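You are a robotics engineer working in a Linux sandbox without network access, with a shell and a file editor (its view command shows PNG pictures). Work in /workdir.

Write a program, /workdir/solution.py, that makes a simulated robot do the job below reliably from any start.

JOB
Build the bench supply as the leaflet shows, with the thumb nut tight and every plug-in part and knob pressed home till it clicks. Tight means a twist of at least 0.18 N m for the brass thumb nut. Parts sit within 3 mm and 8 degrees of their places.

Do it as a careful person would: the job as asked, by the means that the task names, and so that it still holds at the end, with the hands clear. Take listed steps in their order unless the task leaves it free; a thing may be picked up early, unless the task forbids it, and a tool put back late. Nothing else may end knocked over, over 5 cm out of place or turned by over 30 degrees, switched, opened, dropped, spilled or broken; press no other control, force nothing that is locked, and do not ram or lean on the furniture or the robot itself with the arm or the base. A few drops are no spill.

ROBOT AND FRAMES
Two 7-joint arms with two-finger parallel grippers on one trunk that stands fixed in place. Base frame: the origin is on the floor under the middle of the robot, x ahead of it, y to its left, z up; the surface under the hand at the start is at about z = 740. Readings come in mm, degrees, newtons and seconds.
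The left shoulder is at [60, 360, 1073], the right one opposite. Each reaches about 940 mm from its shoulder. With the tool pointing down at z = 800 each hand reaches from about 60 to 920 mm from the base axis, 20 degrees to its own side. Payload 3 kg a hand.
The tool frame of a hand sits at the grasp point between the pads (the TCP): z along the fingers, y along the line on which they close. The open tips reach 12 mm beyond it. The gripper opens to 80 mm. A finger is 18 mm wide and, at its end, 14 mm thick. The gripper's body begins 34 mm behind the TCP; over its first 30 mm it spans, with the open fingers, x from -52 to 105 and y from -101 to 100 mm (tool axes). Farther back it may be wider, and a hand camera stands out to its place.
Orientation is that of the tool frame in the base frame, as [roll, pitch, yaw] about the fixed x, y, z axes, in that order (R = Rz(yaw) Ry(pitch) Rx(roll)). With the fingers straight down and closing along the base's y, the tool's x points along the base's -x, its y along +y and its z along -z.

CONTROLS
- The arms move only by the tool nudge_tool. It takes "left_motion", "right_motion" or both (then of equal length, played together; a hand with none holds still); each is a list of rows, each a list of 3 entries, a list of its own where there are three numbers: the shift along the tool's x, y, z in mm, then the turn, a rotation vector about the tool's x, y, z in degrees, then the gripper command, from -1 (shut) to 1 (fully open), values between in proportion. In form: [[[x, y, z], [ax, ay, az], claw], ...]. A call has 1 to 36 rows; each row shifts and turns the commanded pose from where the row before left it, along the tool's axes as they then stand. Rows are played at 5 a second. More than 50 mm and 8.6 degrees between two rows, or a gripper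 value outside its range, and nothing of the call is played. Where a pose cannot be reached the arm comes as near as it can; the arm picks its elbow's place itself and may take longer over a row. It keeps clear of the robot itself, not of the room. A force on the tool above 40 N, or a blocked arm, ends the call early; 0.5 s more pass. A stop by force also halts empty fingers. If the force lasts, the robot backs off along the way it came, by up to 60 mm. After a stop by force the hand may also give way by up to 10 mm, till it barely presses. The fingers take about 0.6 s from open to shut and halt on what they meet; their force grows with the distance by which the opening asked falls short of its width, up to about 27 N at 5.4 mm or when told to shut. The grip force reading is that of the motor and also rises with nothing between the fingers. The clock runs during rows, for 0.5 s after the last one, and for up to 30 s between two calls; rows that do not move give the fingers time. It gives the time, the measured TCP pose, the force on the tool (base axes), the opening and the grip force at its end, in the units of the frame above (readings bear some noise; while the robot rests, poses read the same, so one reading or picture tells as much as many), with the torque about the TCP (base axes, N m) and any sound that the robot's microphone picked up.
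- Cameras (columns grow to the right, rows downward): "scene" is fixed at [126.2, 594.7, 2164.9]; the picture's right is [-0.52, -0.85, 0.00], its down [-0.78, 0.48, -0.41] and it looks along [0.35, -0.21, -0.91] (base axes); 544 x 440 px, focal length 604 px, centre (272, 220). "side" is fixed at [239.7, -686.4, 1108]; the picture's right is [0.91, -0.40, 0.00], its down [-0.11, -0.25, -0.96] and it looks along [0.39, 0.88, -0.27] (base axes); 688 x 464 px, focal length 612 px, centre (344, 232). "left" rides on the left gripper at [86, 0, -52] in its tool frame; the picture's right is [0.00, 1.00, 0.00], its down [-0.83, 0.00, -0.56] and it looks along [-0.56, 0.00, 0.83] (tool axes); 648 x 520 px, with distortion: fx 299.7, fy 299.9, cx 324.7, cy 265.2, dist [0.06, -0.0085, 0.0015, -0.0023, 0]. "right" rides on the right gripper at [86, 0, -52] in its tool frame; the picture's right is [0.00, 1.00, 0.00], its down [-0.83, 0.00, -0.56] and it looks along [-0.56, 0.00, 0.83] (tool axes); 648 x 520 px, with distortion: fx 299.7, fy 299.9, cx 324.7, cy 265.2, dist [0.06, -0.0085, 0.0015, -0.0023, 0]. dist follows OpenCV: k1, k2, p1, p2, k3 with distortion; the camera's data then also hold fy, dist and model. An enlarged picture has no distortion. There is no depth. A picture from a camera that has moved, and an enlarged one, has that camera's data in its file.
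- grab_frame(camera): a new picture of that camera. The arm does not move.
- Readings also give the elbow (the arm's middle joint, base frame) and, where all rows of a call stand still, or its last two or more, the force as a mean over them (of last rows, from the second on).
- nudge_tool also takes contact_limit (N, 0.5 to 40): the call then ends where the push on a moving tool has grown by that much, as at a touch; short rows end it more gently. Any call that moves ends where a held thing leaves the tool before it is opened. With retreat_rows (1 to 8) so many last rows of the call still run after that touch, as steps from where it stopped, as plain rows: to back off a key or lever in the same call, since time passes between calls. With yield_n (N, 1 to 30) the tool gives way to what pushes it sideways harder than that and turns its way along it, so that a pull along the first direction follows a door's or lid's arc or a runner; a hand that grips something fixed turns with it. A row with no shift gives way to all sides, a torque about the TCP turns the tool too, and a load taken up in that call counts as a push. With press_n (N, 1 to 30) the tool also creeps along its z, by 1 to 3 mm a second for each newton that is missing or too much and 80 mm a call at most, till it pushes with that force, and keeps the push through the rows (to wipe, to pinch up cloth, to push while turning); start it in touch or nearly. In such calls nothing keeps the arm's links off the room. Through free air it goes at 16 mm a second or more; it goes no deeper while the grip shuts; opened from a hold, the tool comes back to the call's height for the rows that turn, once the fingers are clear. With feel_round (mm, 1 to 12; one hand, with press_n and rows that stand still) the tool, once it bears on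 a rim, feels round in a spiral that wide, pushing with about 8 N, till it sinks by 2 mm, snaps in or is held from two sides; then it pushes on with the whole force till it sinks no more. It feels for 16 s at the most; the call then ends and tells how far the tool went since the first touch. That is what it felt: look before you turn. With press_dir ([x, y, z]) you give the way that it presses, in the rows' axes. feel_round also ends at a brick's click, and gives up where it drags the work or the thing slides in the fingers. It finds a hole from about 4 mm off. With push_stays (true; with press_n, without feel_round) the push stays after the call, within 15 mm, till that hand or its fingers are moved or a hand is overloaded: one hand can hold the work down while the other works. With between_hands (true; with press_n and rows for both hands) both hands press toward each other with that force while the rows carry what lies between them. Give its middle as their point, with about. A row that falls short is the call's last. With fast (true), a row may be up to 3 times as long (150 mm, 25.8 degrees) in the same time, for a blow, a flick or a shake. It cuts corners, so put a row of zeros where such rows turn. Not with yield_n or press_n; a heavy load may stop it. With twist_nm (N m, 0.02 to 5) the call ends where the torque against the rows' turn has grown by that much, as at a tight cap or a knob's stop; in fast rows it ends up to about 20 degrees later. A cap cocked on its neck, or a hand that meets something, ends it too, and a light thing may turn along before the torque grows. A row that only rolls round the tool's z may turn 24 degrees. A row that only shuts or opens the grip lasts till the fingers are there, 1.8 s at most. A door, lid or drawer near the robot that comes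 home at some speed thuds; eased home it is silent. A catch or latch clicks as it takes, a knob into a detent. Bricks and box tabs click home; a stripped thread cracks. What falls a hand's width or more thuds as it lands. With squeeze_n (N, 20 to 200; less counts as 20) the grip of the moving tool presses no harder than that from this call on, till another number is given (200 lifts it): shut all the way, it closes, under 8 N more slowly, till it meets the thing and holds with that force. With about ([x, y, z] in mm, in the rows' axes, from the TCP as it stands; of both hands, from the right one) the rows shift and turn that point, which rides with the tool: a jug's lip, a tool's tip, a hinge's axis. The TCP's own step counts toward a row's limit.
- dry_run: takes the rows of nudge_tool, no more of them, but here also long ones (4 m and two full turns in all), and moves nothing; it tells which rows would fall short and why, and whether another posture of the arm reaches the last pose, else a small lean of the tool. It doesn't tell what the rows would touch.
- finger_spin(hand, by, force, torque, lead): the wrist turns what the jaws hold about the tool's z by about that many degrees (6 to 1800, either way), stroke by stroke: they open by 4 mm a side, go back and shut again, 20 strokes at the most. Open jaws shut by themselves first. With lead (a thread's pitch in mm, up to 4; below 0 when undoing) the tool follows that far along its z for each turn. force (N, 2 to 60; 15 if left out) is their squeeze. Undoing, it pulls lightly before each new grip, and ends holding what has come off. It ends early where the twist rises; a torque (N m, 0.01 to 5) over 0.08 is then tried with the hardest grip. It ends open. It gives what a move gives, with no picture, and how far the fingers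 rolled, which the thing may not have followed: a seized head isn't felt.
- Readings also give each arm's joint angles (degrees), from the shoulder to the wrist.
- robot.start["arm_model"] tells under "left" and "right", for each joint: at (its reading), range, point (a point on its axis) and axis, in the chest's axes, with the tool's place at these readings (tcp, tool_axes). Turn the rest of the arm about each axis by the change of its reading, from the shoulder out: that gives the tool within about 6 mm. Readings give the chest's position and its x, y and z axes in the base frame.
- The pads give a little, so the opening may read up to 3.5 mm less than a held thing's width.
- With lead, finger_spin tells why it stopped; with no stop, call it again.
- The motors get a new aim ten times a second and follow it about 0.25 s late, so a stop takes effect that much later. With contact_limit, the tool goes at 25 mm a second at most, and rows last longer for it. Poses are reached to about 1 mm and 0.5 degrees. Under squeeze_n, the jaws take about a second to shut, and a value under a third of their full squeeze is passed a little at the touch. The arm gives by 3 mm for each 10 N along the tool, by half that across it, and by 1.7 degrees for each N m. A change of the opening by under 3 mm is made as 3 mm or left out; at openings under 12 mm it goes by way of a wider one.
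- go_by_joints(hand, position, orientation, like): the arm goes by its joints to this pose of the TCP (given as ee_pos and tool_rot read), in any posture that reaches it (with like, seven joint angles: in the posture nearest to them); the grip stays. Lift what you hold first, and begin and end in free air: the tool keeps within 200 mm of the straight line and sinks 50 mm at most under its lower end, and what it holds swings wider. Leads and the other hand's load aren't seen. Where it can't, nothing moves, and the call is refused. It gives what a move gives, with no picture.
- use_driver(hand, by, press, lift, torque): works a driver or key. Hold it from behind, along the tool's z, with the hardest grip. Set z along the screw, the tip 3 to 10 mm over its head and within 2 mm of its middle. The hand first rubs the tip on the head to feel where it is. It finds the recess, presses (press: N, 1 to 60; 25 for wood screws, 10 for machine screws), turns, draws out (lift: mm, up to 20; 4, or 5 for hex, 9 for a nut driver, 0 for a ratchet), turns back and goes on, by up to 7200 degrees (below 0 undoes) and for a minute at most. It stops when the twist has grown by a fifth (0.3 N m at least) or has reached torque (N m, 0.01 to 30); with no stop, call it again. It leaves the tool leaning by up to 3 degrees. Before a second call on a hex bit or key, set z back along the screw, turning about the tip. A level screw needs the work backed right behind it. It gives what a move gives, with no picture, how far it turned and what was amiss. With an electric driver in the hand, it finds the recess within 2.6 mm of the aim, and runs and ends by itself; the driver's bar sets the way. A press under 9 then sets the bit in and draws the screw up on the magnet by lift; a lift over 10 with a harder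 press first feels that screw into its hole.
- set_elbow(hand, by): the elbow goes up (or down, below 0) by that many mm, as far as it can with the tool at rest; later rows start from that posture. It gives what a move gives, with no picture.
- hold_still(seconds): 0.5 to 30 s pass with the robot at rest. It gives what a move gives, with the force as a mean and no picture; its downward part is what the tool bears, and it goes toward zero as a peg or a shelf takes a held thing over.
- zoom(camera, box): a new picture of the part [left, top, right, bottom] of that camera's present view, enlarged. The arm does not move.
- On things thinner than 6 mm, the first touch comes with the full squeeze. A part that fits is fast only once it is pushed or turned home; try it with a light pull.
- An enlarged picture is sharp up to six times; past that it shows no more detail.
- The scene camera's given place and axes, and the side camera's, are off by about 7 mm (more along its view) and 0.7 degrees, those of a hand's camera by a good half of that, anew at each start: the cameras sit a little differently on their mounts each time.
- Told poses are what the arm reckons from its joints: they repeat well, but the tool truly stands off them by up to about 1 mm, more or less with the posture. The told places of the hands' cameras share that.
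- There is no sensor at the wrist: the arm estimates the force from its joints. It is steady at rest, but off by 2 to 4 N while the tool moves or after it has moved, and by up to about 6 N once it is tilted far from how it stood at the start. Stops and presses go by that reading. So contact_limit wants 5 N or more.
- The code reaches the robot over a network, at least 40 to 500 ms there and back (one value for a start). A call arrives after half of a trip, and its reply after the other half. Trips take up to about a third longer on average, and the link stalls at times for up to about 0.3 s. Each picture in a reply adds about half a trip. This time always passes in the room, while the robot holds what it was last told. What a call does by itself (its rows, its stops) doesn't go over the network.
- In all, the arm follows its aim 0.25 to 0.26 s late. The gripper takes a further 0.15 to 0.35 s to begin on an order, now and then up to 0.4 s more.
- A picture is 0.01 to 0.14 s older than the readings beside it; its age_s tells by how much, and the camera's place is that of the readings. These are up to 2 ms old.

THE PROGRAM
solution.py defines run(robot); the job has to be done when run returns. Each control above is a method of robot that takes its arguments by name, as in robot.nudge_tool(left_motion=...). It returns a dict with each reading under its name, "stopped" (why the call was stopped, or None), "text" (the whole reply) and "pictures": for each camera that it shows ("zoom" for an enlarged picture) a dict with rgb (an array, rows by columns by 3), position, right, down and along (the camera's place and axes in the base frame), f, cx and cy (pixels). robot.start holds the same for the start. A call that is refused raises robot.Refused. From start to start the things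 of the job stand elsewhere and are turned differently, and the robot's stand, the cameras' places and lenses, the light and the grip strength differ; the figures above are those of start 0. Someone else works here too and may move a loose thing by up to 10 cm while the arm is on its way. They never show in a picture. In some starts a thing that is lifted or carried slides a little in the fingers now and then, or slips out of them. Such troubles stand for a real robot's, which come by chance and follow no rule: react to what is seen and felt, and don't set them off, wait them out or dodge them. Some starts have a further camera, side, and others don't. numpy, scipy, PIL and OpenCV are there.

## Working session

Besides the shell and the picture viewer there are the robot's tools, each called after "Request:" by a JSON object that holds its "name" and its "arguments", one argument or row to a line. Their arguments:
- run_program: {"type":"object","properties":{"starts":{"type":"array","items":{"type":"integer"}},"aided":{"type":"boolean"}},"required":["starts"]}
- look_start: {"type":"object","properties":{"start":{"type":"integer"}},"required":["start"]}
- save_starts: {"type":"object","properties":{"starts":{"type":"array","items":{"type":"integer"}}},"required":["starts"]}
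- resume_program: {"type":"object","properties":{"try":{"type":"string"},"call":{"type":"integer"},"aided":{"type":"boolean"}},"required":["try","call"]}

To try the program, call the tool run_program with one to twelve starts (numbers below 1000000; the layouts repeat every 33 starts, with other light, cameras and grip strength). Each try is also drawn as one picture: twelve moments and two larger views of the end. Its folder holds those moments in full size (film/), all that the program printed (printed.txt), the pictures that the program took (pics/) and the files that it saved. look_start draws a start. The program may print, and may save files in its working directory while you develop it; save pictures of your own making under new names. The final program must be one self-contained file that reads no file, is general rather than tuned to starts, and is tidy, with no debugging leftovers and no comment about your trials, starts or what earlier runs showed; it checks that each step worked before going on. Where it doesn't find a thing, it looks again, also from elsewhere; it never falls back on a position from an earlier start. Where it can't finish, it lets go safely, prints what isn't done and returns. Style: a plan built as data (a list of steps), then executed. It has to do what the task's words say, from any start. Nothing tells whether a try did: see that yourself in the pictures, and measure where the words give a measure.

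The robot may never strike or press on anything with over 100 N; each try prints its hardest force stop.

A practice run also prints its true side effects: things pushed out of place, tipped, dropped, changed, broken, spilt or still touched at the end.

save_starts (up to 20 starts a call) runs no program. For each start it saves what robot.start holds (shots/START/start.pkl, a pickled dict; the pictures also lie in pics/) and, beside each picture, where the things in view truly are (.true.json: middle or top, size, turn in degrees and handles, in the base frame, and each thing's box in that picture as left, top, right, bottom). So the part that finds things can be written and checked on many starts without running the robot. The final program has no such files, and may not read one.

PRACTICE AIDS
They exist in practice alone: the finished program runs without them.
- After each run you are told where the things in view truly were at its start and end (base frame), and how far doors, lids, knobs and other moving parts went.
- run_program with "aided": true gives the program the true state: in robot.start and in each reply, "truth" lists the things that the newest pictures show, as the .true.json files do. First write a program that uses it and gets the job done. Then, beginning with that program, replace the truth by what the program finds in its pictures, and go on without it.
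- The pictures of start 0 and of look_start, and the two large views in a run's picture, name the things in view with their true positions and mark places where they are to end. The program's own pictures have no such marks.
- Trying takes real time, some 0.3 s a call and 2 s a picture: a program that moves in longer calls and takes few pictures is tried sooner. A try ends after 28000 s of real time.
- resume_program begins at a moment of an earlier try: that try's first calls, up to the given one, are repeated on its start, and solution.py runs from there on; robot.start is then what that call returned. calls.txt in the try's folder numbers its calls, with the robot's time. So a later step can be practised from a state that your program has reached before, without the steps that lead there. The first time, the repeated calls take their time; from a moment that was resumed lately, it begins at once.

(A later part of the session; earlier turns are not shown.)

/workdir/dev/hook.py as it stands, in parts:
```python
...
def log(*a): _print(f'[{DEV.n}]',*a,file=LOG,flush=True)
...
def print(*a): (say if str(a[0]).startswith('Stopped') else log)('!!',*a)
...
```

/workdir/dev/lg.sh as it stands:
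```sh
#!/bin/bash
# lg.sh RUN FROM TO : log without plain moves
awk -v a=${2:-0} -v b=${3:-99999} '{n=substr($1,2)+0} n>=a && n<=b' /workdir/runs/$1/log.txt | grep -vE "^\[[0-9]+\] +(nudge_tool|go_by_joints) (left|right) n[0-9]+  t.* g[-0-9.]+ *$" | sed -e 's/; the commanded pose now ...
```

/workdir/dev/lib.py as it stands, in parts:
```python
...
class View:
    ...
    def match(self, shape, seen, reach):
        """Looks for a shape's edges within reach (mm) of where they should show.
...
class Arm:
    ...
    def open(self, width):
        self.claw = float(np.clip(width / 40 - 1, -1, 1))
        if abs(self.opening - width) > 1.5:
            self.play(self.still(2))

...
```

```bash
cd /workdir/dev; W=210 ./lg.sh 021_start5 708 745 | cut -c1-210; W=210 ./lg.sh 021_start11 100 150 | cut -c1-210
```

```text
[708] home relay True 0.99 [-0.2 0. 1.5 0.5 0.6 0.5] err[ 0.5 0.1 -0.9] tilt 0.2/1
[708] == pick red fuse real 1677s
[708] plan pick NONE 0.2s
[708] snatch left askew w33 lean20 c2.5 at [838.7 474.6 756.2] g[-11.8 -0.4 4.8] 1.3s
[712] part red fuse 0.65/1.00 at [840.4 470.1 744.4] moved [0.3 0.8] err[-0.6 -0.9 -0.6] tilt 88.1/88
[712] settled [840.5 470.5 745. ] err[-0.5 -0.5 -0. ] tilt 89.6/88
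[712] plan pick NONE 0.2s
[712] snatch left askew w33 lean20 c2.4 at [838.8 474.4 756.2] g[-11.2 -0.5 4.3] 1.8s
[715] part red fuse 0.61/0.99 at [840.7 470.6 744.7] moved [0.4 1.8] err[-0.3 -0.4 -0.3] tilt 87.8/88
[715] part red fuse 0.67/0.97 at [840.3 471.1 745.1] moved [0.7 0.3] err[-0.7 0.1 0.1] tilt 87.9/88
[715] settled [840.5 470.8 745.1] err[-0.5 -0.2 0.1] tilt 89.1/88
[715] plan pick NONE 0.2s
[715] snatch left askew w33 lean20 c2.2 at [838.8 474.7 756.2] g[-11.1 -0.5 4.4] 1.1s
[719] left n7 {'contact_limit': 8} t1312 p[838.6 474.5 756.7] r[180. 20.1 130.3] F[ 0.9 -0.4 1.8] o38.9 g0.1 
[722] !! red fuse: the jaws shut to 0 mm instead of 33 mm
[722] == recover red fuse real 1695s
[724] == pick red fuse real 1696s
[724] plan pick NONE 0.2s
[724] snatch left askew w33 lean20 c2.2 at [838.8 474.7 756.2] g[-11.1 -0.5 4.4] 1.1s
[726] part red fuse -0.03/0.35 at [837.9 454.5 758.4] moved [ 21.2 179.2] err[-59.1 -8.5 13.4] tilt 110.2/88
[730] find 1/1 1s: red fuse 0.91 [897. 463. 744.] t88
[730] find 0/0 0s: 
[730] !! red fuse: the red fuse is not where it was seen
[730] == recover red fuse real 1703s
[732] == pick red fuse real 1705s
[732] plan pick NONE 0.1s
[732] snatch NONE 2.7s
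[732] == make_room red fuse real 1707s
[736] find 1/1 1s: red fuse 0.93 [897. 463. 744.] t88
[736] find 0/0 0s: 
[736] !! red fuse: there is no way to take the red fuse
[736] == recover red fuse real 1712s
[738] == pick red fuse real 1713s
[738] plan pick NONE 0.1s
[738] snatch NONE 2.8s
[738] == make_room red fuse real 1716s
[742] find 1/1 1s: red fuse 0.92 [896. 463. 745.] t88
[742] find 0/0 0s: 
[742] !! red fuse: there is no way to take the red fuse
[742] == recover red fuse real 1721s
[744] == pick red fuse real 1722s
[744] plan pick NONE 0.2s
[744] snatch NONE 2.8s
[744] == make_room red fuse real 1726s
[101] part thumb nut 0.72/0.82 at [628.5 732.6 759.2] moved [ 1.6 115. ] err[-0.5 1.6 0.2] tilt 1.2/0
[101] settled [628.4 732.2 760.1] err[-0.6 1.2 1.1] tilt 0.0/0
[101] plan pick left top w28 lean0 c0.7 at [628.3 732.2 769.8] g[-0. 0. 9.8] 0.4s
[104] part thumb nut 0.68/0.83 at [629.4 732.4 760.1] moved [ 1.1 168.5] err[0.4 1.4 1.1] tilt 2.3/0
[104] part thumb nut 0.73/0.76 at [628.4 731.7 761. ] moved [ 1.5 170.2] err[-0.6 0.7 2. ] tilt 3.0/0
[104] settled [628.4 732.1 760.3] err[-0.6 1.1 1.3] tilt 0.1/0
[104] plan pick left top w28 lean0 c0.7 at [628.4 732.1 770.1] g[-0. 0. 9.8] 0.2s
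[107] left n6 {'contact_limit': 8} t222 p[628.4 731.7 770.5] r[ 179.9 0.3 -119.9] F[ 0. 0.6 -1. ] o33.0 g0.0 
[110] !! thumb nut: the jaws shut to 0 mm instead of 28 mm
[110] == recover thumb nut real 291s
[112] == pick thumb nut real 292s
[112] plan pick left top w28 lean0 c0.7 at [628.4 732.1 770.1] g[-0. 0. 9.8] 0.4s
[114] part thumb nut -0.24/0.49 at [622.4 730. 765.4] moved [ 8.2 166.3] err[22.4 52. 6.4] tilt 65.7/0
[118] find 1/1 1s: thumb nut 1.02 [601. 679. 760.] t7
[118] find 0/0 0s: 
[118] !! thumb nut: the thumb nut is not where it was seen
[118] == recover thumb nut real 299s
[120] == pick thumb nut real 301s
[120] plan pick left top w28 lean7 c1.1 at [600.6 677.9 769.5] g[-0. 0. 9.8] 0.6s
[122] part thumb nut 0.64/0.78 at [601.4 678.9 759.9] moved [0.5 1.7] err[1.4 0.9 0.9] tilt 5.7/0
[122] settled [601.1 678.9 760.2] err[1.1 0.9 1.2] tilt 0.0/0
[122] plan pick left top w28 lean0 c0.7 at [601.1 678.9 769.9] g[-0. 0. 9.8] 0.6s
[125] part thumb nut 0.65/0.76 at [600.2 679.5 761.2] moved [ 1.5 70.8] err[0.2 1.5 2.2] tilt 2.4/0
[125] part thumb nut 0.69/0.69 at [600.6 679. 760.8] moved [0.8 9. ] err[0.6 1. 1.8] tilt 1.1/0
[125] settled [601. 678.9 760.3] err[1. 0.9 1.3] tilt 0.0/0
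[125] plan pick left top w28 lean0 c0.7 at [601. 678.9 770. ] g[-0. 0. 9.8] 0.3s
[130] left n6 {'contact_limit': 8} t262 p[600.7 679. 769.7] r[-179.7 0.3 135.1] F[-0.1 -0.3 -1. ] o34.0 g0.2 
[133] held thumb nut 0.63/0.85 moved [ 0.2 -0. -0.3 -0. 1.4 0. ] err[-0. 0.2 -2.1] tilt 1.7/0 0.1s
[133] held thumb nut 0.63/0.81 moved [ 0.4 0.1 -0.4 -0.7 1.6 -1.4] err[ 0.2 0.3 -2.3] tilt 2.0/0 0.1s
[133] == fit thumb nut real 315s
[135] held thumb nut 0.61/0.94 moved [-0.7 0. 0.4 -0.3 0.2 0.2] err[-0.8 0.2 -0.7] tilt 0.4/1 0.1s
[135] board [616.1 344.2 768.7] yaw -90.1 0.88
[136] left n2 {'contact_limit': 10} t272 p[675.7 447.5 850.1] r[-179.6 1.9 172.2] F[ 0.8 -0.2 -1.4] o26.7 g26.7 
[137] held thumb nut 0.63/0.97 moved [ 0.2 -0. -0.1 -0. -0.1 0. ] err[-0.5 0.5 -0.5] tilt 0.3/2 0.1s
[137] board [616.3 344.7 768.5] yaw -90.1 0.84
[140] left n12 {'contact_limit': 7} t278 p[676.4 448. 836. ] r[-179.1 1.4 172.2] F[-0.3 0.1 -1.3] o26.7 g26.6 stopped in row 6 (left hand): CONTACT 
[141] left n5 {'press_n': 6, 'press_dir': [0.02, 0.02, 1.0]} t280 p[676.4 448. 836. ] r[-179.1 1.4 172.2] F[-2.7 -0.2 4.6] o26.7 g26.7 
[142] !! thumb nut: it does not enter
[142] == recover thumb nut real 333s
[144] == fit thumb nut real 335s
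[146] held thumb nut 0.60/0.97 moved [-0.2 0. 0.1 -0.2 0.1 -0. ] err[-0.6 -0.1 -0.9] tilt 0.4/1 0.1s
[146] board [615.9 344.5 768.6] yaw -90.1 0.89
[147] left n2 {'contact_limit': 10} t289 p[675.2 446.9 849.7] r[-178.8 2. -172.8] F[0.3 0.4 0.7] o26.7 g27.0 
[148] held thumb nut 0.62/0.97 moved [ 0.2 -0. -0.1 -0. -0.1 0. ] err[-1.1 -0.2 -1.1] tilt 0.3/2 0.2s
[148] board [616.3 344.6 769.1] yaw -90.1 0.89
```

```bash
cd /workdir/dev; cat s3.py; cat s4.py; wc -l hard*.txt; grep -l drag ../runs/*/log.txt; grep -h -A12 "== drag" ../runs/016_*/log.txt ../runs/017_*/log.txt | grep -v "go_by" | cut -c1-200 | head -50
```

```text
from replay import *
import sys

runs=[Run(f'016_start{i}/') for i in (0,2,5,7,9,11)]
def scene(rnd):
    r=runs[rnd.integers(6)]; st=r.states[min(r.states)]; j=r.job(st); b=j.bench; i=rnd.integers(20); step=PLAN[i]; k=step.kind
    for p in b.parts: p.pose=None
    for p,s in zip(b.parts[:i],PLAN): p.pose,p.seated=s.seat(b.board),True
    g=b.ground(); foot=carry(b.leaflet,[0,0,-149])
    while 1:
        mode=rnd.integers(3)
        if mode==0: q=[foot[0]+rnd.uniform(-110,0),foot[1]+rnd.uniform(-240,240)]
        elif mode==1: q=[foot[0]+rnd.uniform(-60,50),foot[1]+rnd.choice([-1,1])*rnd.uniform(212,310)]
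        else: q=b.board[:2,3]+rnd.uniform(-190,190,2)
        rest=RESTS[0] if k in (RING,DISC,NUT,RECTIFIER,RED_KNOB,WHITE_KNOB) else RESTS[1] if k in (CAPACITOR,REGULATOR,TERMINAL) else RESTS[2]
        pose=g.drop(k,np.array([shift(*q,0)@turn(Z,rnd.uniform(0,360))@rest]))[0]; pts=carry(pose,k.shape.surface); u=g.under(pts)
        l=pts-foot
        if u.max()>b.table+13 or np.ptp(u)>1 or np.hypot(q[0]-60,abs(q[1])-360)>860: continue
        if ((l[:,0]>-12)&(abs(l[:,1])<220)).any(): continue
        return j,step,b.parts[i],pose,g,foot,mode
if __name__=='__main__':
  seed=int(sys.argv[1]); N=int(sys.argv[2])
  for n in range(N):
    j,step,part,pose,g,foot,mode=scene(np.random.default_rng([seed,n])); P=j.planner(step,part); t=time.time(); c=P.pick(pose,g); how='pick'
    if not c: c=P.snatch(part.kind,pose,g); how='snatch' if c else 'NONE'
    q=pose[:3,3]; l=q-foot; bb=carry(inverse(j.bench.board),q)
    print(how,seed,n,mode,step.kind.name.replace(' ','_'),f'c{c.cost if c else 0:.1f} d{np.hypot(q[0]-60,abs(q[1])-360):.0f} leaf({l[0]:.0f},{abs(l[1])-212:.0f}) board({bb[0]:.0f},{bb[1]:.0f}) {time.time()-t:.0f}s',flush=True)
from s3 import *
for line in open(sys.argv[1]):
    if not line.startswith('NONE'): continue
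    seed,n=map(int,line.split()[1:3]); j,step,part,pose,g,foot,mode=scene(np.random.default_rng([seed,n])); P=j.planner(step,part); t=time.time(); c=P.pick(pose,g); how='pick'
    if not c: c=P.snatch(part.kind,pose,g); how='snatch' if c else 'NONE'
    print(how,*line.split()[1:5],f'c{c.cost if c else 0:.1f}',*line.split()[6:9],f'{time.time()-t:.0f}s',flush=True)
  138 hard1.txt
  123 hard2.txt
  261 total
../runs/013_start0/log.txt
../runs/014_start1/log.txt
../runs/014_start11/log.txt
../runs/014_start7/log.txt
../runs/014_start9/log.txt
../runs/016_start0/log.txt
../runs/016_start11/log.txt
../runs/016_start2/log.txt
../runs/016_start7/log.txt
../runs/016_start9/log.txt
../runs/017_start2/log.txt
../runs/017_start5/log.txt
[773] == drag blue fuse real 1663s
[773] drag right [-23.   19.3   0. ] lean0 4.5s
[775]    nudge_tool right n3  t1473 p[ 380.1 -499.9  990.4] r[ 179.9    0.1 -179.8] F[-2.7 -1.8 -2.6] q o0.0 g20.3  
[778]    nudge_tool right n2  t1478 p[472.3 189.6 778.8] r[179.9   0.  179.9] F[-0.5  1.2 -1.2] q o0.0 g20.8  
[779]    nudge_tool right n5 {'contact_limit': 6} t1480 p[472.  191.  762.5] r[179.9   0.  179.9] F[-0.6 -0.4 -0.3] q o0.0 g19.7 stopped in row 5 (right hand): the force on the tool changed by as much
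[780]    nudge_tool right n8 {'press_n': 7, 'press_dir': [0.0, -0.0, 1.0]} t1483 p[450.  210.4 762.3] r[179.7   0.1 179.8] F[ 2.4 -1.1  7.2] q o0.0 g20.7  
[781]    nudge_tool right n2  t1484 p[448.9 210.1 803.2] r[179.9   0.  179.9] F[-1.  -0.6 -0.9] q o0.0 g20.3  
[781] == pick blue fuse real 1675s
[781] plan pick right side w30 lean4 c6.3 at [452.4 203.8 755.2] g[-10.7   0.   -2.1] 0.4s
--
[131] == drag fan real 635s
[131] drag right [15. 26.  0.] lean40 0.3s
[132]    nudge_tool right n3  t461 p[822.4 -24.2 834.9] r[-179.8   11.  -125.3] F[0.2 0.2 0.6] q o0.0 g21.1  
[133]    nudge_tool right n2  t463 p[801.7 -30.4 854.8] r[-179.8   11.  -125.3] F[ 0.2 -1.2  0.9] q o0.0 g21.4  
[135]    nudge_tool right n2  t470 p[831.9 -14.  785.6] r[180.  -39.9  29.5] F[-1.  -0.8  0.1] q o0.0 g20.6  
[136]    nudge_tool right n5 {'contact_limit': 6} t472 p[840.6  -8.1 771.3] r[-180.   -40.    30.1] F[-1.6  0.   1.1] q o0.0 g20.8  
[137]    nudge_tool right n8 {'press_n': 7, 'press_dir': [-0.64, 0.0, 0.77]} t474 p[856.2  17.6 755.9] r[-180.   -40.    30.1] F[-1.9 -3.2  3.1] q o0.0 g21.6  
[138]    nudge_tool right n2  t476 p[830.9   2.9 789.4] r[179.9 -40.4  30.4] F[-0.9 -0.1 -0.6] q o0.0 g21.1  
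[138] == pick fan real 642s
[138] plan pick NONE 0.0s
--
[140] == drag fan real 645s
[140] drag None 0.9s
[144] find 1/1 0s: fan 1.08 [869. -65. 748.] t89
[144] !! fan: there is no way to take it
[144] == recover fan real 650s
[145]    nudge_tool left n2  t492 p[783.2  47.7 919. ] r[-180.     0.4  157.1] F[ 0.   0.9 -0.6] q o42.6 g0.0  
[146]    nudge_tool right n2  t494 p[ 380.2 -500.1  991.3] r[ 179.8    0.  -179.9] F[-0.7 -0.5  0.1] q o0.0 g21.6  
[146] == pick fan real 652s
[146] plan pick right other w64 lean30 c12.9 at [865.7 -67.2 758.4] g[-10.2  -3.6   0. ] 0.4s
--
[389] == drag capacitor real 1076s
[389] drag left [ 15. -26.   0.] lean0 0.6s
[390]    nudge_tool left n3  t974 p[746.9 376.5 849.2] r[-179.9   -9.4  151.8] F[-0.4  1.4 -0.9] q o0.0 g21.5  
[392]    nudge_tool left n2  t977 p[743.6 381.1 802.3] r[-180.     0.1  179.9] F[-0.2  1.  -0.3] q o0.0 g21.6  
[393]    nudge_tool left n5 {'contact_limit': 6} t979 p[744.4 381.5 786.8] r[-180.     0.1  179.9] F[0.5 1.8 0.1] q o0.0 g21.0 stopped in row 5 (left hand): the force on the tool changed by as much as
[394]    nudge_tool left n8 {'press_n': 7, 'press_dir': [0.0, 0.0, 1.0]} t982 p[761.1 355.1 786.9] r[-180.     0.2  179.8] F[-0.8  0.7  7.4] q o0.0 g21.0  
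[395]    nudge_tool left n2  t983 p[760.  355.5 827. ] r[-180.     0.1  179.9] F[ 0.7  0.9 -1.3] q o0.0 g20.9  
[395] == pick capacitor real 1087s
[395] plan pick NONE 21.3s
[397] part capacitor 0.58/0.92 at [756.6 357.4 763. ] moved [3.6 0.7] err[0.6 0.4 0. ] tilt 89.9/90
[397]   settled [756.4 357.4 763.5] err[0.4 0.4 0.5] tilt 90.0/90
--
[397] == drag capacitor real 1138s
[397] drag left [-5.2 29.5  0. ] lean0 0.6s
[398]    nudge_tool left n3  t1022 p[765.4 353.2 849.8] r[179.8  -9.2 179.9] F[ 0.3  1.  -0.5] q o0.0 g20.8  
[400]    nudge_tool left n2  t1026 p[758.1 355.8 802. ] r[179.9  -0.1 179.9] F[ 0.1  0.6 -1.5] q o0.0 g21.4  
[401]    nudge_tool left n5 {'contact_limit': 6} t1028 p[757.5 356.5 787. ] r[-179.6   -0.2 -179.6] F[ 0.3  0.3 -1.2] q o0.0 g20.7 stopped in row 5 (left hand): the force on the tool changed by as muc
[402]    nudge_tool left n8 {'press_n': 7, 'press_dir': [-0.0, 0.01, 1.0]} t1030 p[755.2 384.2 787.1] r[-179.4    0.3 -179.6] F[ 4.  -3.1  6.6] q o0.0 g21.3  
[403]    nudge_tool left n2  t1032 p[752.9 386.7 826.1] r[-179.5   -0.1 -179.6] F[ 0.4  1.8 -1.4] q o0.0 g21.2  
```

```bash
cd /workdir/dev; cat tr.sh; ./tr.sh 021; ./tr.sh 016 | cut -c1-700
```

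```text
#!/bin/bash
# tr.sh RUNPREFIX : troubles, with repeats folded
for d in /workdir/runs/$1*; do echo "## $(basename $d)"; grep -E '!!' $d/log.txt | sed -e 's/; the commanded pose.*//' -e 's/ !! / /' -e 's/was stopped: stopped in row [0-9]* ([a-z]* hand)//' | cut -c1-${W:-130} | awk '{n=$1; $1=""; if(!($0 in c)){o[++k]=$0; f[$0]=n} c[$0]++; l[$0]=n} END{for(i=1;i<=k;i++){s=o[i]; print f[s] (c[s]>1? ".." l[s] " x" c[s]:"") s}}'; done
## 021_start11
[110] thumb nut: the jaws shut to 0 mm instead of 28 mm
[118] thumb nut: the thumb nut is not where it was seen
[142] thumb nut: it does not enter
## 021_start12
[243] regulator: it has moved in the fingers
[540]..[701] x21 capacitor: it has moved in the fingers
[703] Stopped, as too many tries. Not done: capacitor, capacitor, relay, relay, red fuse, blue fuse, yellow fuse, terminal, termin
## 021_start13
[81] ring transformer: it does not enter
[293] regulator: the left hand was stopped: stopped (left hand): the held thing left the tool
[686] capacitor: it does not click
[694]..[821] x5 capacitor: the capacitor is not where it was seen
[895] Stopped, as no capacitor is to be seen. Not done: capacitor, relay, relay, red fuse, blue fuse, yellow fuse, terminal, termi
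## 021_start14
[512] capacitor: the right hand : the held thing left the tool
[535] capacitor: the left hand was stopped: stopped (left hand): the held thing left the tool
[622] capacitor: the right hand was stopped: stopped (right hand): the held thing left the tool
[698] relay: the right hand : the held thing left the tool
[1127] red knob: it has moved in the fingers
## 021_start15
## 021_start16
[95] clamp disc: the jaws shut to 0 mm instead of 45 mm
[112]..[128] x2 clamp disc: the jaws shut to 0 mm instead of 44 mm
[137] clamp disc: the clamp disc is not where it was seen
[142]..[218] x20 clamp disc: there is no way to take the clamp disc
[220] Stopped, as too many tries. Not done: clamp disc, thumb nut, fan, regulator, regulator, rectifier, capacitor, capacitor, cap
## 021_start17
## 021_start2
[107] clamp disc: the left hand : the force on the tool passed its limit at 62 N (the readings are from after the stop)
[139]..[303] x22 clamp disc: the clamp disc is not where it was seen
[305] Stopped, as too many tries. Not done: clamp disc, thumb nut, fan, regulator, regulator, rectifier, capacitor, capacitor, cap
## 021_start5
[722] red fuse: the jaws shut to 0 mm instead of 33 mm
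[730] red fuse: the red fuse is not where it was seen
[736]..[862] x22 red fuse: there is no way to take the red fuse
[864] Stopped, as too many tries. Not done: red fuse, blue fuse, yellow fuse, terminal, terminal, red knob, white knob
## 021_start9
[73] ring transformer: the left hand : the held thing left the tool
[278] regulator: the right hand was stopped: stopped (right hand): the held thing left the tool
[658] relay: it does not enter
[1063] terminal: the left hand was stopped: stopped (left hand): the held thing left the tool
## 016_start0
[188] regulator: the right hand was stopped: stopped (right hand): the held thing left the tool
[226] regulator: the regulator is not where it was seen
[956] REFUSED go_by_joints it found no way there; nothing moved
## 016_start11
[144] fan: there is no way to take it
[579] Stopped, as too many tries. Not done: capacitor, capacitor, capacitor, relay, relay, red fuse, blue fuse, yellow fuse, termi
## 016_start2
[646] red fuse: the fingers met something
[867] terminal: the right hand was stopped: stopped (right hand): the held thing left the tool
[882]..[955] x3 terminal: there is no way to take it
[931]..[1146] x22 terminal: the terminal is not where it was seen
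[1148] Stopped, as too many tries. Not done: terminal, red knob, white knob
## 016_start5
[892] Stopped, as too many tries. Not done: relay, red fuse, blue fuse, yellow fuse, terminal, terminal, red knob, white knob
## 016_start7
[177] fan: it has moved in the fingers
[430] capacitor: the left hand : the held thing left the tool
## 016_start9
[293]..[322] x2 rectifier: it has moved in the fingers
[487] capacitor: the capacitor is not where it was seen
[604] capacitor: the left hand was stopped: stopped (left hand): the held thing left the tool
[657] capacitor: the right hand was stopped: stopped (right hand): the held thing left the tool
[764]..[911] x22 relay: there is no way to take it
[913] Stopped, as too many tries. Not done: relay, red fuse, blue fuse, yellow fuse, terminal, terminal, red knob, white knob
```

```bash
cd /workdir/dev; W=230 ./lg.sh 021_start12 505 560 | cut -c1-230; ls ../runs/021_start12/o05[2-4]*
```

```text
[507] part capacitor 0.57/0.99 at [601.7 593.6 763. ] moved [0.3 3.3] err[-0.3 0.6 -0. ] tilt 90.3/91
[507] part capacitor 0.59/0.96 at [601.9 593.8 762.7] moved [0.4 2.1] err[-0.1 0.8 -0.3] tilt 90.2/91
[507] settled [601.9 593.8 762.7] err[-0.1 0.8 -0.3] tilt 90.2/91
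[507] plan pick left side w22 lean15 c8.7 at [609.1 600.7 766.8] g[-0. 4.3 9.9] 0.9s
[511] left n7 {'contact_limit': 8} t1118 p[609.3 600.8 767.2] r[-165. -0.3 -142.7] F[-1.3 1.2 0.5] o27.9 g0.0 
[514] held capacitor 0.57/0.99 moved [ 0.5 0. -0.3 -0.2 0.1 0.7] err[-0.4 1.4 -0.8] tilt 90.0/90 0.1s
[514] == put_down capacitor real 1247s
[514] put_down left side w22 lean0 c2.3 at [396.3 84.8 756.3] g[-4.4 1.1 10.7] 16.7s
[518] left n8 {'contact_limit': 6} t1142 p[396.2 85. 755.7] r[ 179.9 0.3 -179.4] F[0. 1.9 0.4] o20.8 g37.2 stopped in row 8 (left hand): CONTACT 
[520] == pick capacitor real 1279s
[520] plan pick right side w22 lean0 c2.0 at [372.4 85.2 755.3] g[ -0. 4.3 -13.1] 1.9s
[525] part capacitor 0.63/0.96 at [384.9 84.4 751.1] moved [ 1. 12.7] err[-0.1 -0.6 0.1] tilt 89.8/90
[525] settled [384.9 84.4 751. ] err[-0.1 -0.6 0. ] tilt 89.9/90
[525] plan pick right side w22 lean0 c2.3 at [371.9 84.4 755.3] g[ -0. 4.3 -13.1] 0.4s
[528] part capacitor 0.63/0.99 at [385.1 84.2 751.6] moved [0.6 1.8] err[ 0.1 -0.8 0.6] tilt 89.8/90
[528] part capacitor 0.68/0.96 at [384.8 84.2 751.8] moved [0.4 1.7] err[-0.2 -0.8 0.8] tilt 89.9/90
[528] settled [384.8 84.2 751.7] err[-0.2 -0.8 0.7] tilt 90.0/90
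[528] plan pick right side w22 lean0 c1.9 at [371.8 84.2 756. ] g[ -0. 4.3 -13.1] 0.2s
[531] right n6 {'contact_limit': 8} t1169 p[371.7 84.5 755.6] r[-179.9 0. -179.9] F[ 0.5 -0.5 1.5] o27.6 g0.0 
[534] held capacitor 0.23/0.99 moved [-0.2 0.2 -0.1 0. -0.1 0.1] err[ 0. -1.3 -0.6] tilt 90.0/90 0.1s
[534] == hand_over capacitor real 1297s
[537] held capacitor 0.43/0.95 moved [ 1. 0.1 -0.7 0.2 2.5 -0.2] err[ 2.2 0.2 -2.6] tilt 47.7/45 0.1s
[540] held capacitor 0.60/0.98 moved [-2.7 -0. -2.6 -0.5 -2.1 0.4] err[-0.6 -0. -0.3] tilt 45.5/45 0.2s
[540] !! capacitor: it has moved in the fingers
[540] == recover capacitor real 1309s
[542] == hand_over capacitor real 1311s
[546] held capacitor 0.39/0.99 moved [ 0.7 0.1 -0.4 0. 0.4 0.1] err[ 2.9 -0.1 -2.8] tilt 46.9/44 0.1s
[549] held capacitor 0.65/0.95 moved [-3.1 -0.2 -3.4 0.2 -2.3 -0.2] err[-0.4 -0.4 -0.2] tilt 44.6/44 0.1s
[549] !! capacitor: it has moved in the fingers
[549] == recover capacitor real 1321s
[551] == hand_over capacitor real 1323s
[554] held capacitor 0.39/0.99 moved [ 0. -0. -0. -0. 0. 0.2] err[ 2.6 0.1 -2.4] tilt 47.0/44 0.1s
[557] held capacitor 0.64/0.98 moved [-2.9 -0.5 -3.5 -0. -2.5 1.7] err[-0.3 -0.4 -0.6] tilt 44.5/44 0.1s
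[557] !! capacitor: it has moved in the fingers
[557] == recover capacitor real 1332s
[559] == hand_over capacitor real 1334s
../runs/021_start12/o0525_part_capacitor0.jpg
../runs/021_start12/o0528_part_capacitor0.jpg
../runs/021_start12/o0534_held_capacitor0.jpg
../runs/021_start12/o0537_held_capacitor0.jpg
../runs/021_start12/o0540_held_capacitor0.jpg
../runs/021_start12/o0546_held_capacitor0.jpg
../runs/021_start12/o0549_held_capacitor0.jpg
```

```bash
cd /workdir/runs/021_start13; awk '{n=substr($1,2)+0} n>=650 && n<=700' log.txt | sed -e 's/nudge_tool //' -e 's/  */ /g' | cut -c1-190; ls o06[6-9]*
```

```text
[650] go_by_joints left n0 t1292 p[401.1 79.9 860.5] r[-179.9 45.1 90.3] F[-0.1 -2.4 -2. ] q[ 28 6 4 150 96 36 -146] o28.7 g0.0 
[651] held capacitor 0.54/0.99 moved [-0.1 0.5 0.2 -0.3 -0.2 -0.2] err[-0.6 0.5 0.2] tilt 45.0/45 0.1s
[652] left n2 t1293 p[399.4 65.9 846.3] r[-179.6 45. 90.4] F[-0.6 -1.9 -2.5] q o28.7 g0.0 
[653] left n2 t1294 p[400.6 65.7 846.9] r[-179.6 45. 90.4] F[ 0.6 -0.7 -1.2] q o28.7 g0.1 
[654] left n7 {'contact_limit': 8} t1296 p[401. 48.6 828.9] r[179.7 45. 90. ] F[-0.8 -0.2 -2.1] q o28.7 g0.0 
[655] left n3 t1298 p[400.6 47.7 829. ] r[179.8 45. 89.9] F[-1.7 -1.7 -2.4] q o22.0 g38.4 
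[656] right n2 t1300 p[400.4 26.8 814.2] r[179.8 45.1 -90.2] F[ 0.1 -0.6 -0.2] q o28.7 g0.0 
[657] right n2 t1301 p[400.5 -5. 845.6] r[179.8 45. -90.2] F[ 0.4 -0.2 -3.2] q o28.7 g0.0 
[658] go_by_joints right n0 t1303 p[ 473.5 -238.5 939.4] r[ 160.4 26.2 -133.1] F[-0.1 -0.2 -0.3] q[ 10 -7 -1 151 51 41 -84] o28.7 g0.1 
[659] go_by_joints right n0 t1306 p[ 379.7 -500.1 990.3] r[179.9 0.1 179.9] F[3.1 0.3 0.3] q[-24 -29 0 160 0 48 -24] o28.7 g0.1 
[660] held capacitor 0.58/1.00 moved [ 0.5 0.1 -0.3 0. -0.1 -0. ] err[-0.4 -0. 0.6] tilt 45.1/45 0.1s
[660] == fit capacitor real 1557s
[661] go_by_joints left n0 t1309 p[498.5 70.8 841.7] r[-162. 23.2 110.4] F[-1.7 -0.7 -2.7] q[ 24 19 4 131 51 35 -89] o22.0 g38.1 
[662] go_by_joints left n0 t1311 p[615.5 145.3 863.5] r[179.8 0.1 131.5] F[-0.3 -2.1 -1.5] q[ 20 25 0 117 0 37 -26] o22.0 g38.1 
[663] held capacitor 0.61/0.99 moved [-0.2 -0. 0.3 -0.1 0.2 0.1] err[-0.3 -0.1 -0.6] tilt 0.3/0 0.1s
[663] board [616.4 193.7 768.5] yaw -90.1 0.94
[664] left n2 {'contact_limit': 10} t1314 p[614.7 145. 817. ] r[179.9 0. 132. ] F[-2.2 -1.5 -2. ] q o22.0 g37.8 
[665] held capacitor 0.53/0.99 moved [ 0. -0.1 0. 0.2 0.1 -0. ] err[-0.6 -0.2 -0.1] tilt 0.1/0 0.1s
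[665] board [616.4 193.3 768.1] yaw -90.0 0.93
[666] left n2 t1315 p[614.7 144.9 807.5] r[179.9 0. 131.5] F[-2.9 -0.8 -1.4] q o22.0 g37.8 
[667] left n8 {'contact_limit': 7} t1317 p[614.9 144.9 803.9] r[179.9 0. 131.5] F[-2.3 -2.1 -1.4] q o22.0 g37.6 stopped in row 6 (left hand): the force on the tool changed by as much as was 
[668] left n3 t1318 p[614.9 144.9 803.8] r[179.9 0. 131.4] F[-3.9 -1.6 2.8] q o22.0 g37.7 
[669] left n3 t1320 p[614.9 144.8 803.5] r[179.8 0.1 131.5] F[-3.7 -0.6 8. ] q o22.0 g38.3 
[670] left n5 {'press_n': 12, 'press_dir': [0.0, -0.0, 1.0], 'feel_round': 2.5} t1327 p[615.2 145. 802.2] r[-179.2 -0.2 132.1] F[-0.6 -0.8 -1.6] q o22.0 g38.3 stopped in row 5 (left hand): i
[671] left n3 t1328 p[615.2 144.9 802.2] r[-179.3 -0.2 132. ] F[-3.7 0.8 5.1] q o22.0 g38.2 
[672] left n3 t1330 p[615.2 144.9 802.2] r[-179.3 -0.2 132. ] F[-5.3 1.6 9.4] q o22.0 g37.8 
[673] left n5 {'press_n': 12, 'press_dir': [-0.0, 0.01, 1.0], 'feel_round': 2.5} t1336 p[614.4 144.8 801.3] r[178.8 0.6 132.8] F[-0.9 -0.4 -0.7] q o22.0 g38.3 stopped in row 5 (left hand): i
[674] left n3 t1338 p[614.5 144.8 801.3] r[178.8 0.6 132.8] F[-2.1 0.5 3.1] q o22.0 g38.2 
[675] left n3 t1339 p[614.5 144.8 801.3] r[178.8 0.7 132.8] F[-2.2 1.2 8.7] q o22.0 g37.4 
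[676] left n2 t1340 p[614.5 144.8 801.3] r[178.8 0.7 132.8] F[-0.4 -0.2 -1.1] q o22.0 g37.9 
[677] held capacitor 0.46/0.95 moved [-1.1 0. 0.3 0.1 -0.9 -0. ] err[-1.9 -0.3 -0.1] tilt 1.8/1 0.1s
[678] left n2 t1341 p[614.5 144.8 801.3] r[178.9 0.6 132.8] F[-0.3 -0.2 -1.3] q o28.0 g0.1 
[679] left n2 t1342 p[613.1 144. 846.4] r[178.8 0.7 132.8] F[-1.4 -0.7 -2. ] q o28.0 g0.1 
[680] left n3 t1344 p[613.1 144. 846.3] r[178.8 0.6 132.8] F[-1.5 -0.6 -2. ] q o0.0 g29.9 
[681] left n2 t1345 p[614.6 144.7 831.4] r[178.8 0.6 132.8] F[-0.3 -0.3 -0.6] q o0.0 g29.1 
[682] left n11 {'contact_limit': 7} t1348 p[615.5 144.6 820.1] r[178.8 0.6 132.8] F[-1.4 -1.4 -1.3] q o0.0 g29.4 stopped in row 11 (left hand): the force on the tool changed by as much as wa
[683] left n3 t1349 p[615.5 144.6 820. ] r[178.9 0.6 132.8] F[-2.9 -0.8 2.8] q o0.0 g29.7 
[684] left n3 t1350 p[615.5 144.6 820. ] r[178.8 0.7 132.8] F[-2.7 0. 8.3] q o0.0 g29.6 
[685] left n2 t1351 p[615.5 144.6 820.1] r[178.8 0.6 132.8] F[-1.3 -1.4 -1.3] q o0.0 g29.8 
[686] left n2 t1352 p[615.3 144.7 864.5] r[178.8 0.7 132.8] F[-1.9 -0.1 -0.6] q o0.0 g29.1 
[686] !! capacitor: it does not click
[686] == recover capacitor real 1639s
[687] left n2 t1353 p[615.3 144.8 864.6] r[178.8 0.6 132.8] F[-2. -0.1 -0.5] q o0.0 g30.0 
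[688] right n2 t1354 p[ 380.1 -500.2 990.2] r[-180. 0.1 -180. ] F[ 0.7 -0.2 -0.6] q o28.7 g0.1 
[688] == pick capacitor real 1639s
[688] plan pick left top w22 lean0 c0.0 at [614.3 145.3 798.4] g[-0. 0. 12.2] 0.6s
[689] go_by_joints left n0 t1357 p[619.3 146. 873.2] r[ 179.9 -9.6 -164.9] F[-0.5 -1.1 -0.9] q[ 19 27 0 109 6 51 30] o0.0 g28.9 
[690] part capacitor 0.63/0.81 at [617.3 146.9 794.6] moved [ 9.1 66. ] err[3.3 0.9 5.6] tilt 22.3/1
[691] go_by_joints left n0 t1360 p[608.2 154.2 987.1] r[179.9 -19.6 123.7] F[-2.7 -1.1 0. ] q[ 22 20 1 100 -11 75 -27] o0.0 g29.4 
[693] go_by_joints left n0 t1362 p[603.7 142.5 986.3] r[-179.8 -19.5 -166.2] F[-1.2 0.5 -1.8] q[ 18 20 0 101 10 74 28] o0.0 g29.5 
[694] find 0/1 0s: 
[694] find 0/1 1s: 
[694] !! capacitor: the capacitor is not where it was seen
[694] == recover capacitor real 1647s
[695] left n2 t1364 p[603.8 142.5 986.3] r[-179.7 -19.5 -166.3] F[-1.1 0.5 -1.7] q o0.0 g29.5 
[696] right n2 t1365 p[ 380.1 -500.1 990.2] r[-180. 0.1 -180. ] F[-0.5 -0.4 1.2] q o28.7 g0.1 
[697] go_by_joints left n0 t1367 p[379.7 570.7 989.8] r[179.9 -0.1 179.8] F[-1. -0.3 -2.1] q[-33 -22 0 154 0 47 -33] o0.0 g29.3 
[698] go_by_joints right n0 t1369 p[ 512.3 -235.3 1012.8] r[ 180. -14.8 -179.8] F[1.3 0.1 0. ] q[ 9 -1 4 126 3 68 12] o28.7 g0.0 
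[700] go_by_joints right n0 t1371 p[ 513.2 -7.4 1013.5] r[-179.9 -14.8 179.9] F[ 0.1 -0.2 1. ] q[ 33 14 1 106 8 71 32] o28.7 g0.0 
o0660_held_capacitor0.jpg
o0663_held_capacitor0.jpg
o0665_held_capacitor0.jpg
o0677_held_capacitor0.jpg
o0690_part_capacitor0.jpg
o0694_find0.jpg
o0694_find1.jpg
```

```bash
cd /workdir/runs/021_start13; grep -E "^\[(670|673)\]" log.txt | cut -c190-900; cd ../../dev; cat > pt.py <<'E'
import re,sys,glob
# press traces: height above final, force
for d in sorted(glob.glob('/workdir/runs/'+sys.argv[1]+'*')):
    L=open(d+'/log.txt').read().split('\n'); print('##',d.split('/')[-1]); cur=None
    for l in L:
        m=re.match(r'\[(\d+)\] == (\w+) (.*) real',l)
        if m or ' home ' in l or '!!' in l:
            if cur and cur[1] and (len(sys.argv)<3 or sys.argv[2] in cur[0]): print(cur[0],' '.join(cur[1]), '!!' if '!!' in l else '')
            cur=[m.group(1)+' '+m.group(3)[:9],[]] if m and m.group(2)=='fit' else None; on=False; continue
        if cur is None: continue
        m=re.search(r'nudge_tool left n(\d+) (\{.*\})? *t\d+ p\[ *([-\d. ]+)\] r\[([-\d. ]+)\] F\[ *([-\d. ]+)\].* o([\d.]+)',l)
        if not m: continue
        o=m.group(2) or ''; z=float(m.group(3).split()[2]); F=float(m.group(5).split()[2])
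        if "'contact_limit': 7" in o and not on: on=True; z0=z
        if on and z<z0+25: cur[1].append(('T' if 'contact' in o else 'R' if 'feel' in o else '')+f'{z-z0:.1f}/{F:.0f}'+('*' if 'snap' in l or 'click' in l.replace("brick's click",'') else '')+('o' if float(m.group(6))<1 else ''))
E
python3 pt.py 021 capac
```

```text
ow 5 (left hand): it sank and bears again, or is held from two sides; the commanded pose is now the measured one the left tool went since the first touch: [0.6, 0.2, -1.3]
 5 (left hand): it sank and bears again, or is held from two sides; the commanded pose is now the measured one the left tool went since the first touch: [-1.1, -0.3, -0.7]
## 021_start11
394 capacitor T0.0/-2 0.0/3 -0.5/8 -1.5/10 -2.1/14 -3.3/18 -6.4/16* -6.4/-2 -6.4/-2 
468 capacitor T0.0/-1 0.0/4 -0.1/7 -0.7/10 -2.0/11 -4.9/12* -4.9/-1 -4.9/-1 
534 capacitor T0.0/-1 0.0/3 -0.8/8 -1.4/11 -2.0/13 -4.1/14 -5.1/15* -5.1/-1 -5.1/-1 
607 capacitor T0.0/-1 0.0/4 -0.5/9 -1.4/10 -2.0/13 -5.2/12* -5.2/-1 -5.2/-1 
## 021_start12
411 capacitor T0.0/1 0.0/5 -0.4/8 -1.3/11 -2.3/15 -4.1/14 -5.3/18* -5.3/2 -5.4/0 
481 capacitor T0.0/-0 0.0/4 0.0/8 -1.1/12 -1.7/15 -2.2/18 -5.4/16* -5.4/-1 -5.4/-0 
## 021_start13
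448 capacitor T0.0/-1 0.0/4 -0.4/8 -1.2/12 -1.6/14 -2.2/17 -5.5/17* -5.5/0 -5.6/-0 
519 capacitor T0.0/-0 0.0/5 -0.2/9 -1.2/11 -3.1/11 -4.7/12* -4.7/0 -4.7/0 
585 capacitor T0.0/-1 0.0/4 0.0/7 -1.0/12 -1.4/14 -3.5/15 -5.3/15* -5.3/-0 -5.2/-1 
660 capacitor T0.0/-1 -0.1/3 -0.4/8 R-1.7/-2 -1.7/5 -1.7/9 R-2.6/-1 -2.6/3 -2.6/9 -2.6/-1 -2.6/-1 T16.2/-1o 16.1/3o 16.1/8o 16.2/-1o !!
## 021_start14
393 capacitor T0.0/-3 0.0/3 -0.1/7 R-2.4/-1 -2.4/3 -2.5/9 R-4.1/-1* -4.1/-1 -4.1/-1 
457 capacitor T0.0/-2 R-2.2/0 -2.2/6 -2.2/10 R-2.7/1 -2.7/5 -2.8/11 R-3.6/-2 -3.6/6 -3.6/10 -3.6/14 -3.9/19 -7.4/16* -7.4/-1 -7.5/-2 
569 capacitor T0.0/1 0.0/6 -0.3/8 -1.1/11 -2.0/15 -5.2/13* -5.3/1 -5.3/2 
665 capacitor T0.0/1 0.0/6 -0.4/11 -1.4/14 -1.9/16 -3.4/18 -5.5/18* -5.5/2 -5.6/1 
## 021_start15
445 capacitor T0.0/0 0.0/3 -0.3/9 -0.7/11 -1.0/13 R-1.7/-1 -1.7/3 -1.8/9 -1.8/12 R-2.5/-1 -2.5/5 -2.5/9 -2.5/12 -2.6/16 -4.8/15* -4.8/-0 -4.8/-1 
519 capacitor T0.0/-1 0.0/3 0.0/6 -1.0/8 -1.8/12 -5.0/9* -5.0/-1 -5.0/-1 
591 capacitor T0.0/-1 0.0/3 0.0/6 -0.9/11 -1.6/12 -2.6/14 -5.2/14* -5.2/0 -5.2/0 
656 capacitor T0.0/-0 R-2.2/-0 -2.2/5 -2.2/8 -2.3/11 R-5.1/0* -5.1/-0 -5.1/-0 
## 021_start16
## 021_start17
412 capacitor T0.0/-2 -0.1/3 -0.4/6 -1.2/8 -4.2/6* -4.2/-2 -4.2/-2 
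478 capacitor T0.0/-1 R-2.0/-0 -2.0/4 -2.0/9 R-3.9/-1 -3.9/3 -3.9/8 -3.9/12 R-5.0/-0 -5.0/4 -5.0/10 -5.0/13 -5.1/16 -5.9/21* -5.9/-0 -5.9/-1 
555 capacitor T0.0/-2 0.0/3 -0.2/6 -0.8/8 -3.4/8* -3.4/-4 -3.4/-1 
618 capacitor T0.0/-1 0.0/3 0.0/6 -0.9/10 -1.4/13 -1.9/15 -5.2/14* -5.2/-1 -5.2/-1 
## 021_start2
## 021_start5
376 capacitor T0.0/2 0.0/6 0.0/9 -0.5/13 -1.0/16 -1.6/18 -3.8/17 -5.5/19* -5.5/0 -5.1/0 
445 capacitor T0.0/1 0.0/6 -0.4/10 -1.5/13 -1.8/15 R-2.7/0 -2.7/7 -2.7/11 R-3.3/3 -3.3/6 -3.3/12 -3.4/17 -3.5/20 -6.1/18* -6.1/3 -6.1/2 
521 capacitor T0.0/1 0.0/6 -0.2/10 -1.1/14 -2.7/16 -4.7/14* -4.7/2 -4.7/2 
587 capacitor T0.0/2 -0.1/7 -0.6/11 -1.2/14 -3.3/14 -4.8/15* -4.8/2 -4.8/2 
## 021_start9
374 capacitor T0.0/2 -0.1/6 -0.3/10 -1.2/12 -2.2/16 -4.7/16 -4.8/21* -4.8/1 -4.7/1 
446 capacitor T0.0/1 0.0/6 -0.2/9 -1.2/11 -2.4/13 -4.7/13* -4.6/2 -4.6/1 
514 capacitor T0.0/2 -0.1/6 -0.5/10 -1.4/12 -2.1/14 -2.8/18 -5.5/16* -5.5/1 -5.7/0 
582 capacitor T0.0/1 0.0/5 -0.5/10 -1.3/12 -1.7/14 -2.4/17 -4.8/18* -4.8/1 -4.8/1 
```

```bash
cd /workdir/dev; python3 pt.py 021 | grep -v capacitor | grep -E "##|R|!!|o " | cut -c1-260
```

```text
## 021_start11
133 thumb nut T0.0/-1 0.0/5 18.5/-2 !!
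797 red fuse T0.0/-2 0.0/3 -1.9/6 -2.1/8 R-3.8/-1 -3.8/5 -3.8/9 R-4.6/-3 -4.6/2 -4.7/10 -4.7/13 -7.6/12* -7.7/-2 -7.7/-2 
951 yellow fu T0.0/-5 0.0/1 0.0/4 R-2.1/-2 -2.1/3 -2.1/10 R-3.3/-2 -3.4/5 -3.4/10 -3.4/14 -5.9/14* -5.9/-1 -6.1/-2 
1110 white kno T0.0/-1 -0.8/3 -0.9/10 -2.0/11* -2.0/1 -3.1/-1 
## 021_start12
## 021_start13
68 ring tran T0.0/-2 T-1.5/-3 -4.5/5 !!
## 021_start14
786 relay T0.0/-1 -0.1/4 -0.4/9 R-2.5/-1 -2.5/4 -2.5/9 R-2.9/-0 -2.9/4 -2.9/9 -3.0/13 -3.1/16 -4.9/18* -4.9/-1 -5.0/-1 
984 yellow fu T0.0/0 0.0/5 -0.2/11 R-5.0/-0 -5.0/7 -5.0/12 R-7.3/1 -7.3/9 -7.3/14 -7.4/17 -9.2/19* -9.3/2 -9.3/2 
1178 white kno T0.0/1 -0.1/5 -0.1/11 -0.2/15 -1.2/17* -1.2/1 -1.1/-0 
## 021_start15
707 relay T0.0/-1 0.0/3 0.0/6 -0.4/10 -1.5/12 -1.6/15 R-2.1/1 -2.1/5 -2.1/9 R-4.0/0* -4.0/-0 -4.0/0 
854 red fuse T0.0/-1 0.0/3 -1.4/6 -1.7/10 R-3.6/-1 -3.6/4 -3.7/9 R-4.2/-1 -4.2/6 -4.2/9 -4.3/13 -4.8/16 -7.1/15 -7.1/19 -7.2/23 -7.2/28 -7.3/32 -7.3/-0 -7.4/-1 21.9/-2o T4.7/4o 4.5/9o 4.4/12*o 4.5/4o 
996 yellow fu T0.0/0 0.0/4 -0.1/10 R-5.0/-0 -5.0/3 -5.0/10 R-5.7/-1 -5.7/3 -5.7/10 -5.7/14 -7.6/15 -7.6/18 -8.6/20 -8.6/25 -8.8/29 -8.9/32 -9.0/-0 -9.1/-0 20.6/-0o T3.2/2o 3.1/7o 3.1/10o 3.0/15o 2.9/19*o 3.1/3o 
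1197 white kno T0.0/4 -0.1/8 -0.2/13 -0.2/16 -0.7/18 -2.6/19 -4.6/20 -4.4/4 -4.3/-1 T12.4/1o 12.2/6o 12.1/9o 12.0/13o 11.9/16o 11.1/20*o 11.4/0o 
## 021_start16
## 021_start17
666 relay T0.0/-1 0.0/3 -0.5/6 -0.7/10 R-1.7/-1 -1.7/4 -1.7/8 R-3.9/3 -4.0/9 -4.1/13 -4.6/15* -4.6/4 -4.7/-2 
1079 white kno T0.0/-0 -0.1/3 -0.2/9 -0.2/13 -0.3/17 -1.4/20* -1.4/-1 -1.5/-1 
## 021_start2
97 clamp dis T0.0/4 -1.1/2 0.7/-1 !!
## 021_start5
## 021_start9
634 relay T0.0/1 0.0/5 -0.3/10 -0.5/13 R-1.8/1 -1.8/5 -1.8/11 R-2.0/1 -2.0/6 -2.0/10 -2.0/1 16.2/0 !!
1166 white kno T0.0/2 -0.1/6 -0.2/12 R-0.1/4 -0.3/8 -0.3/12 -0.4/15 -1.3/20* -1.3/3 -1.3/2 
```

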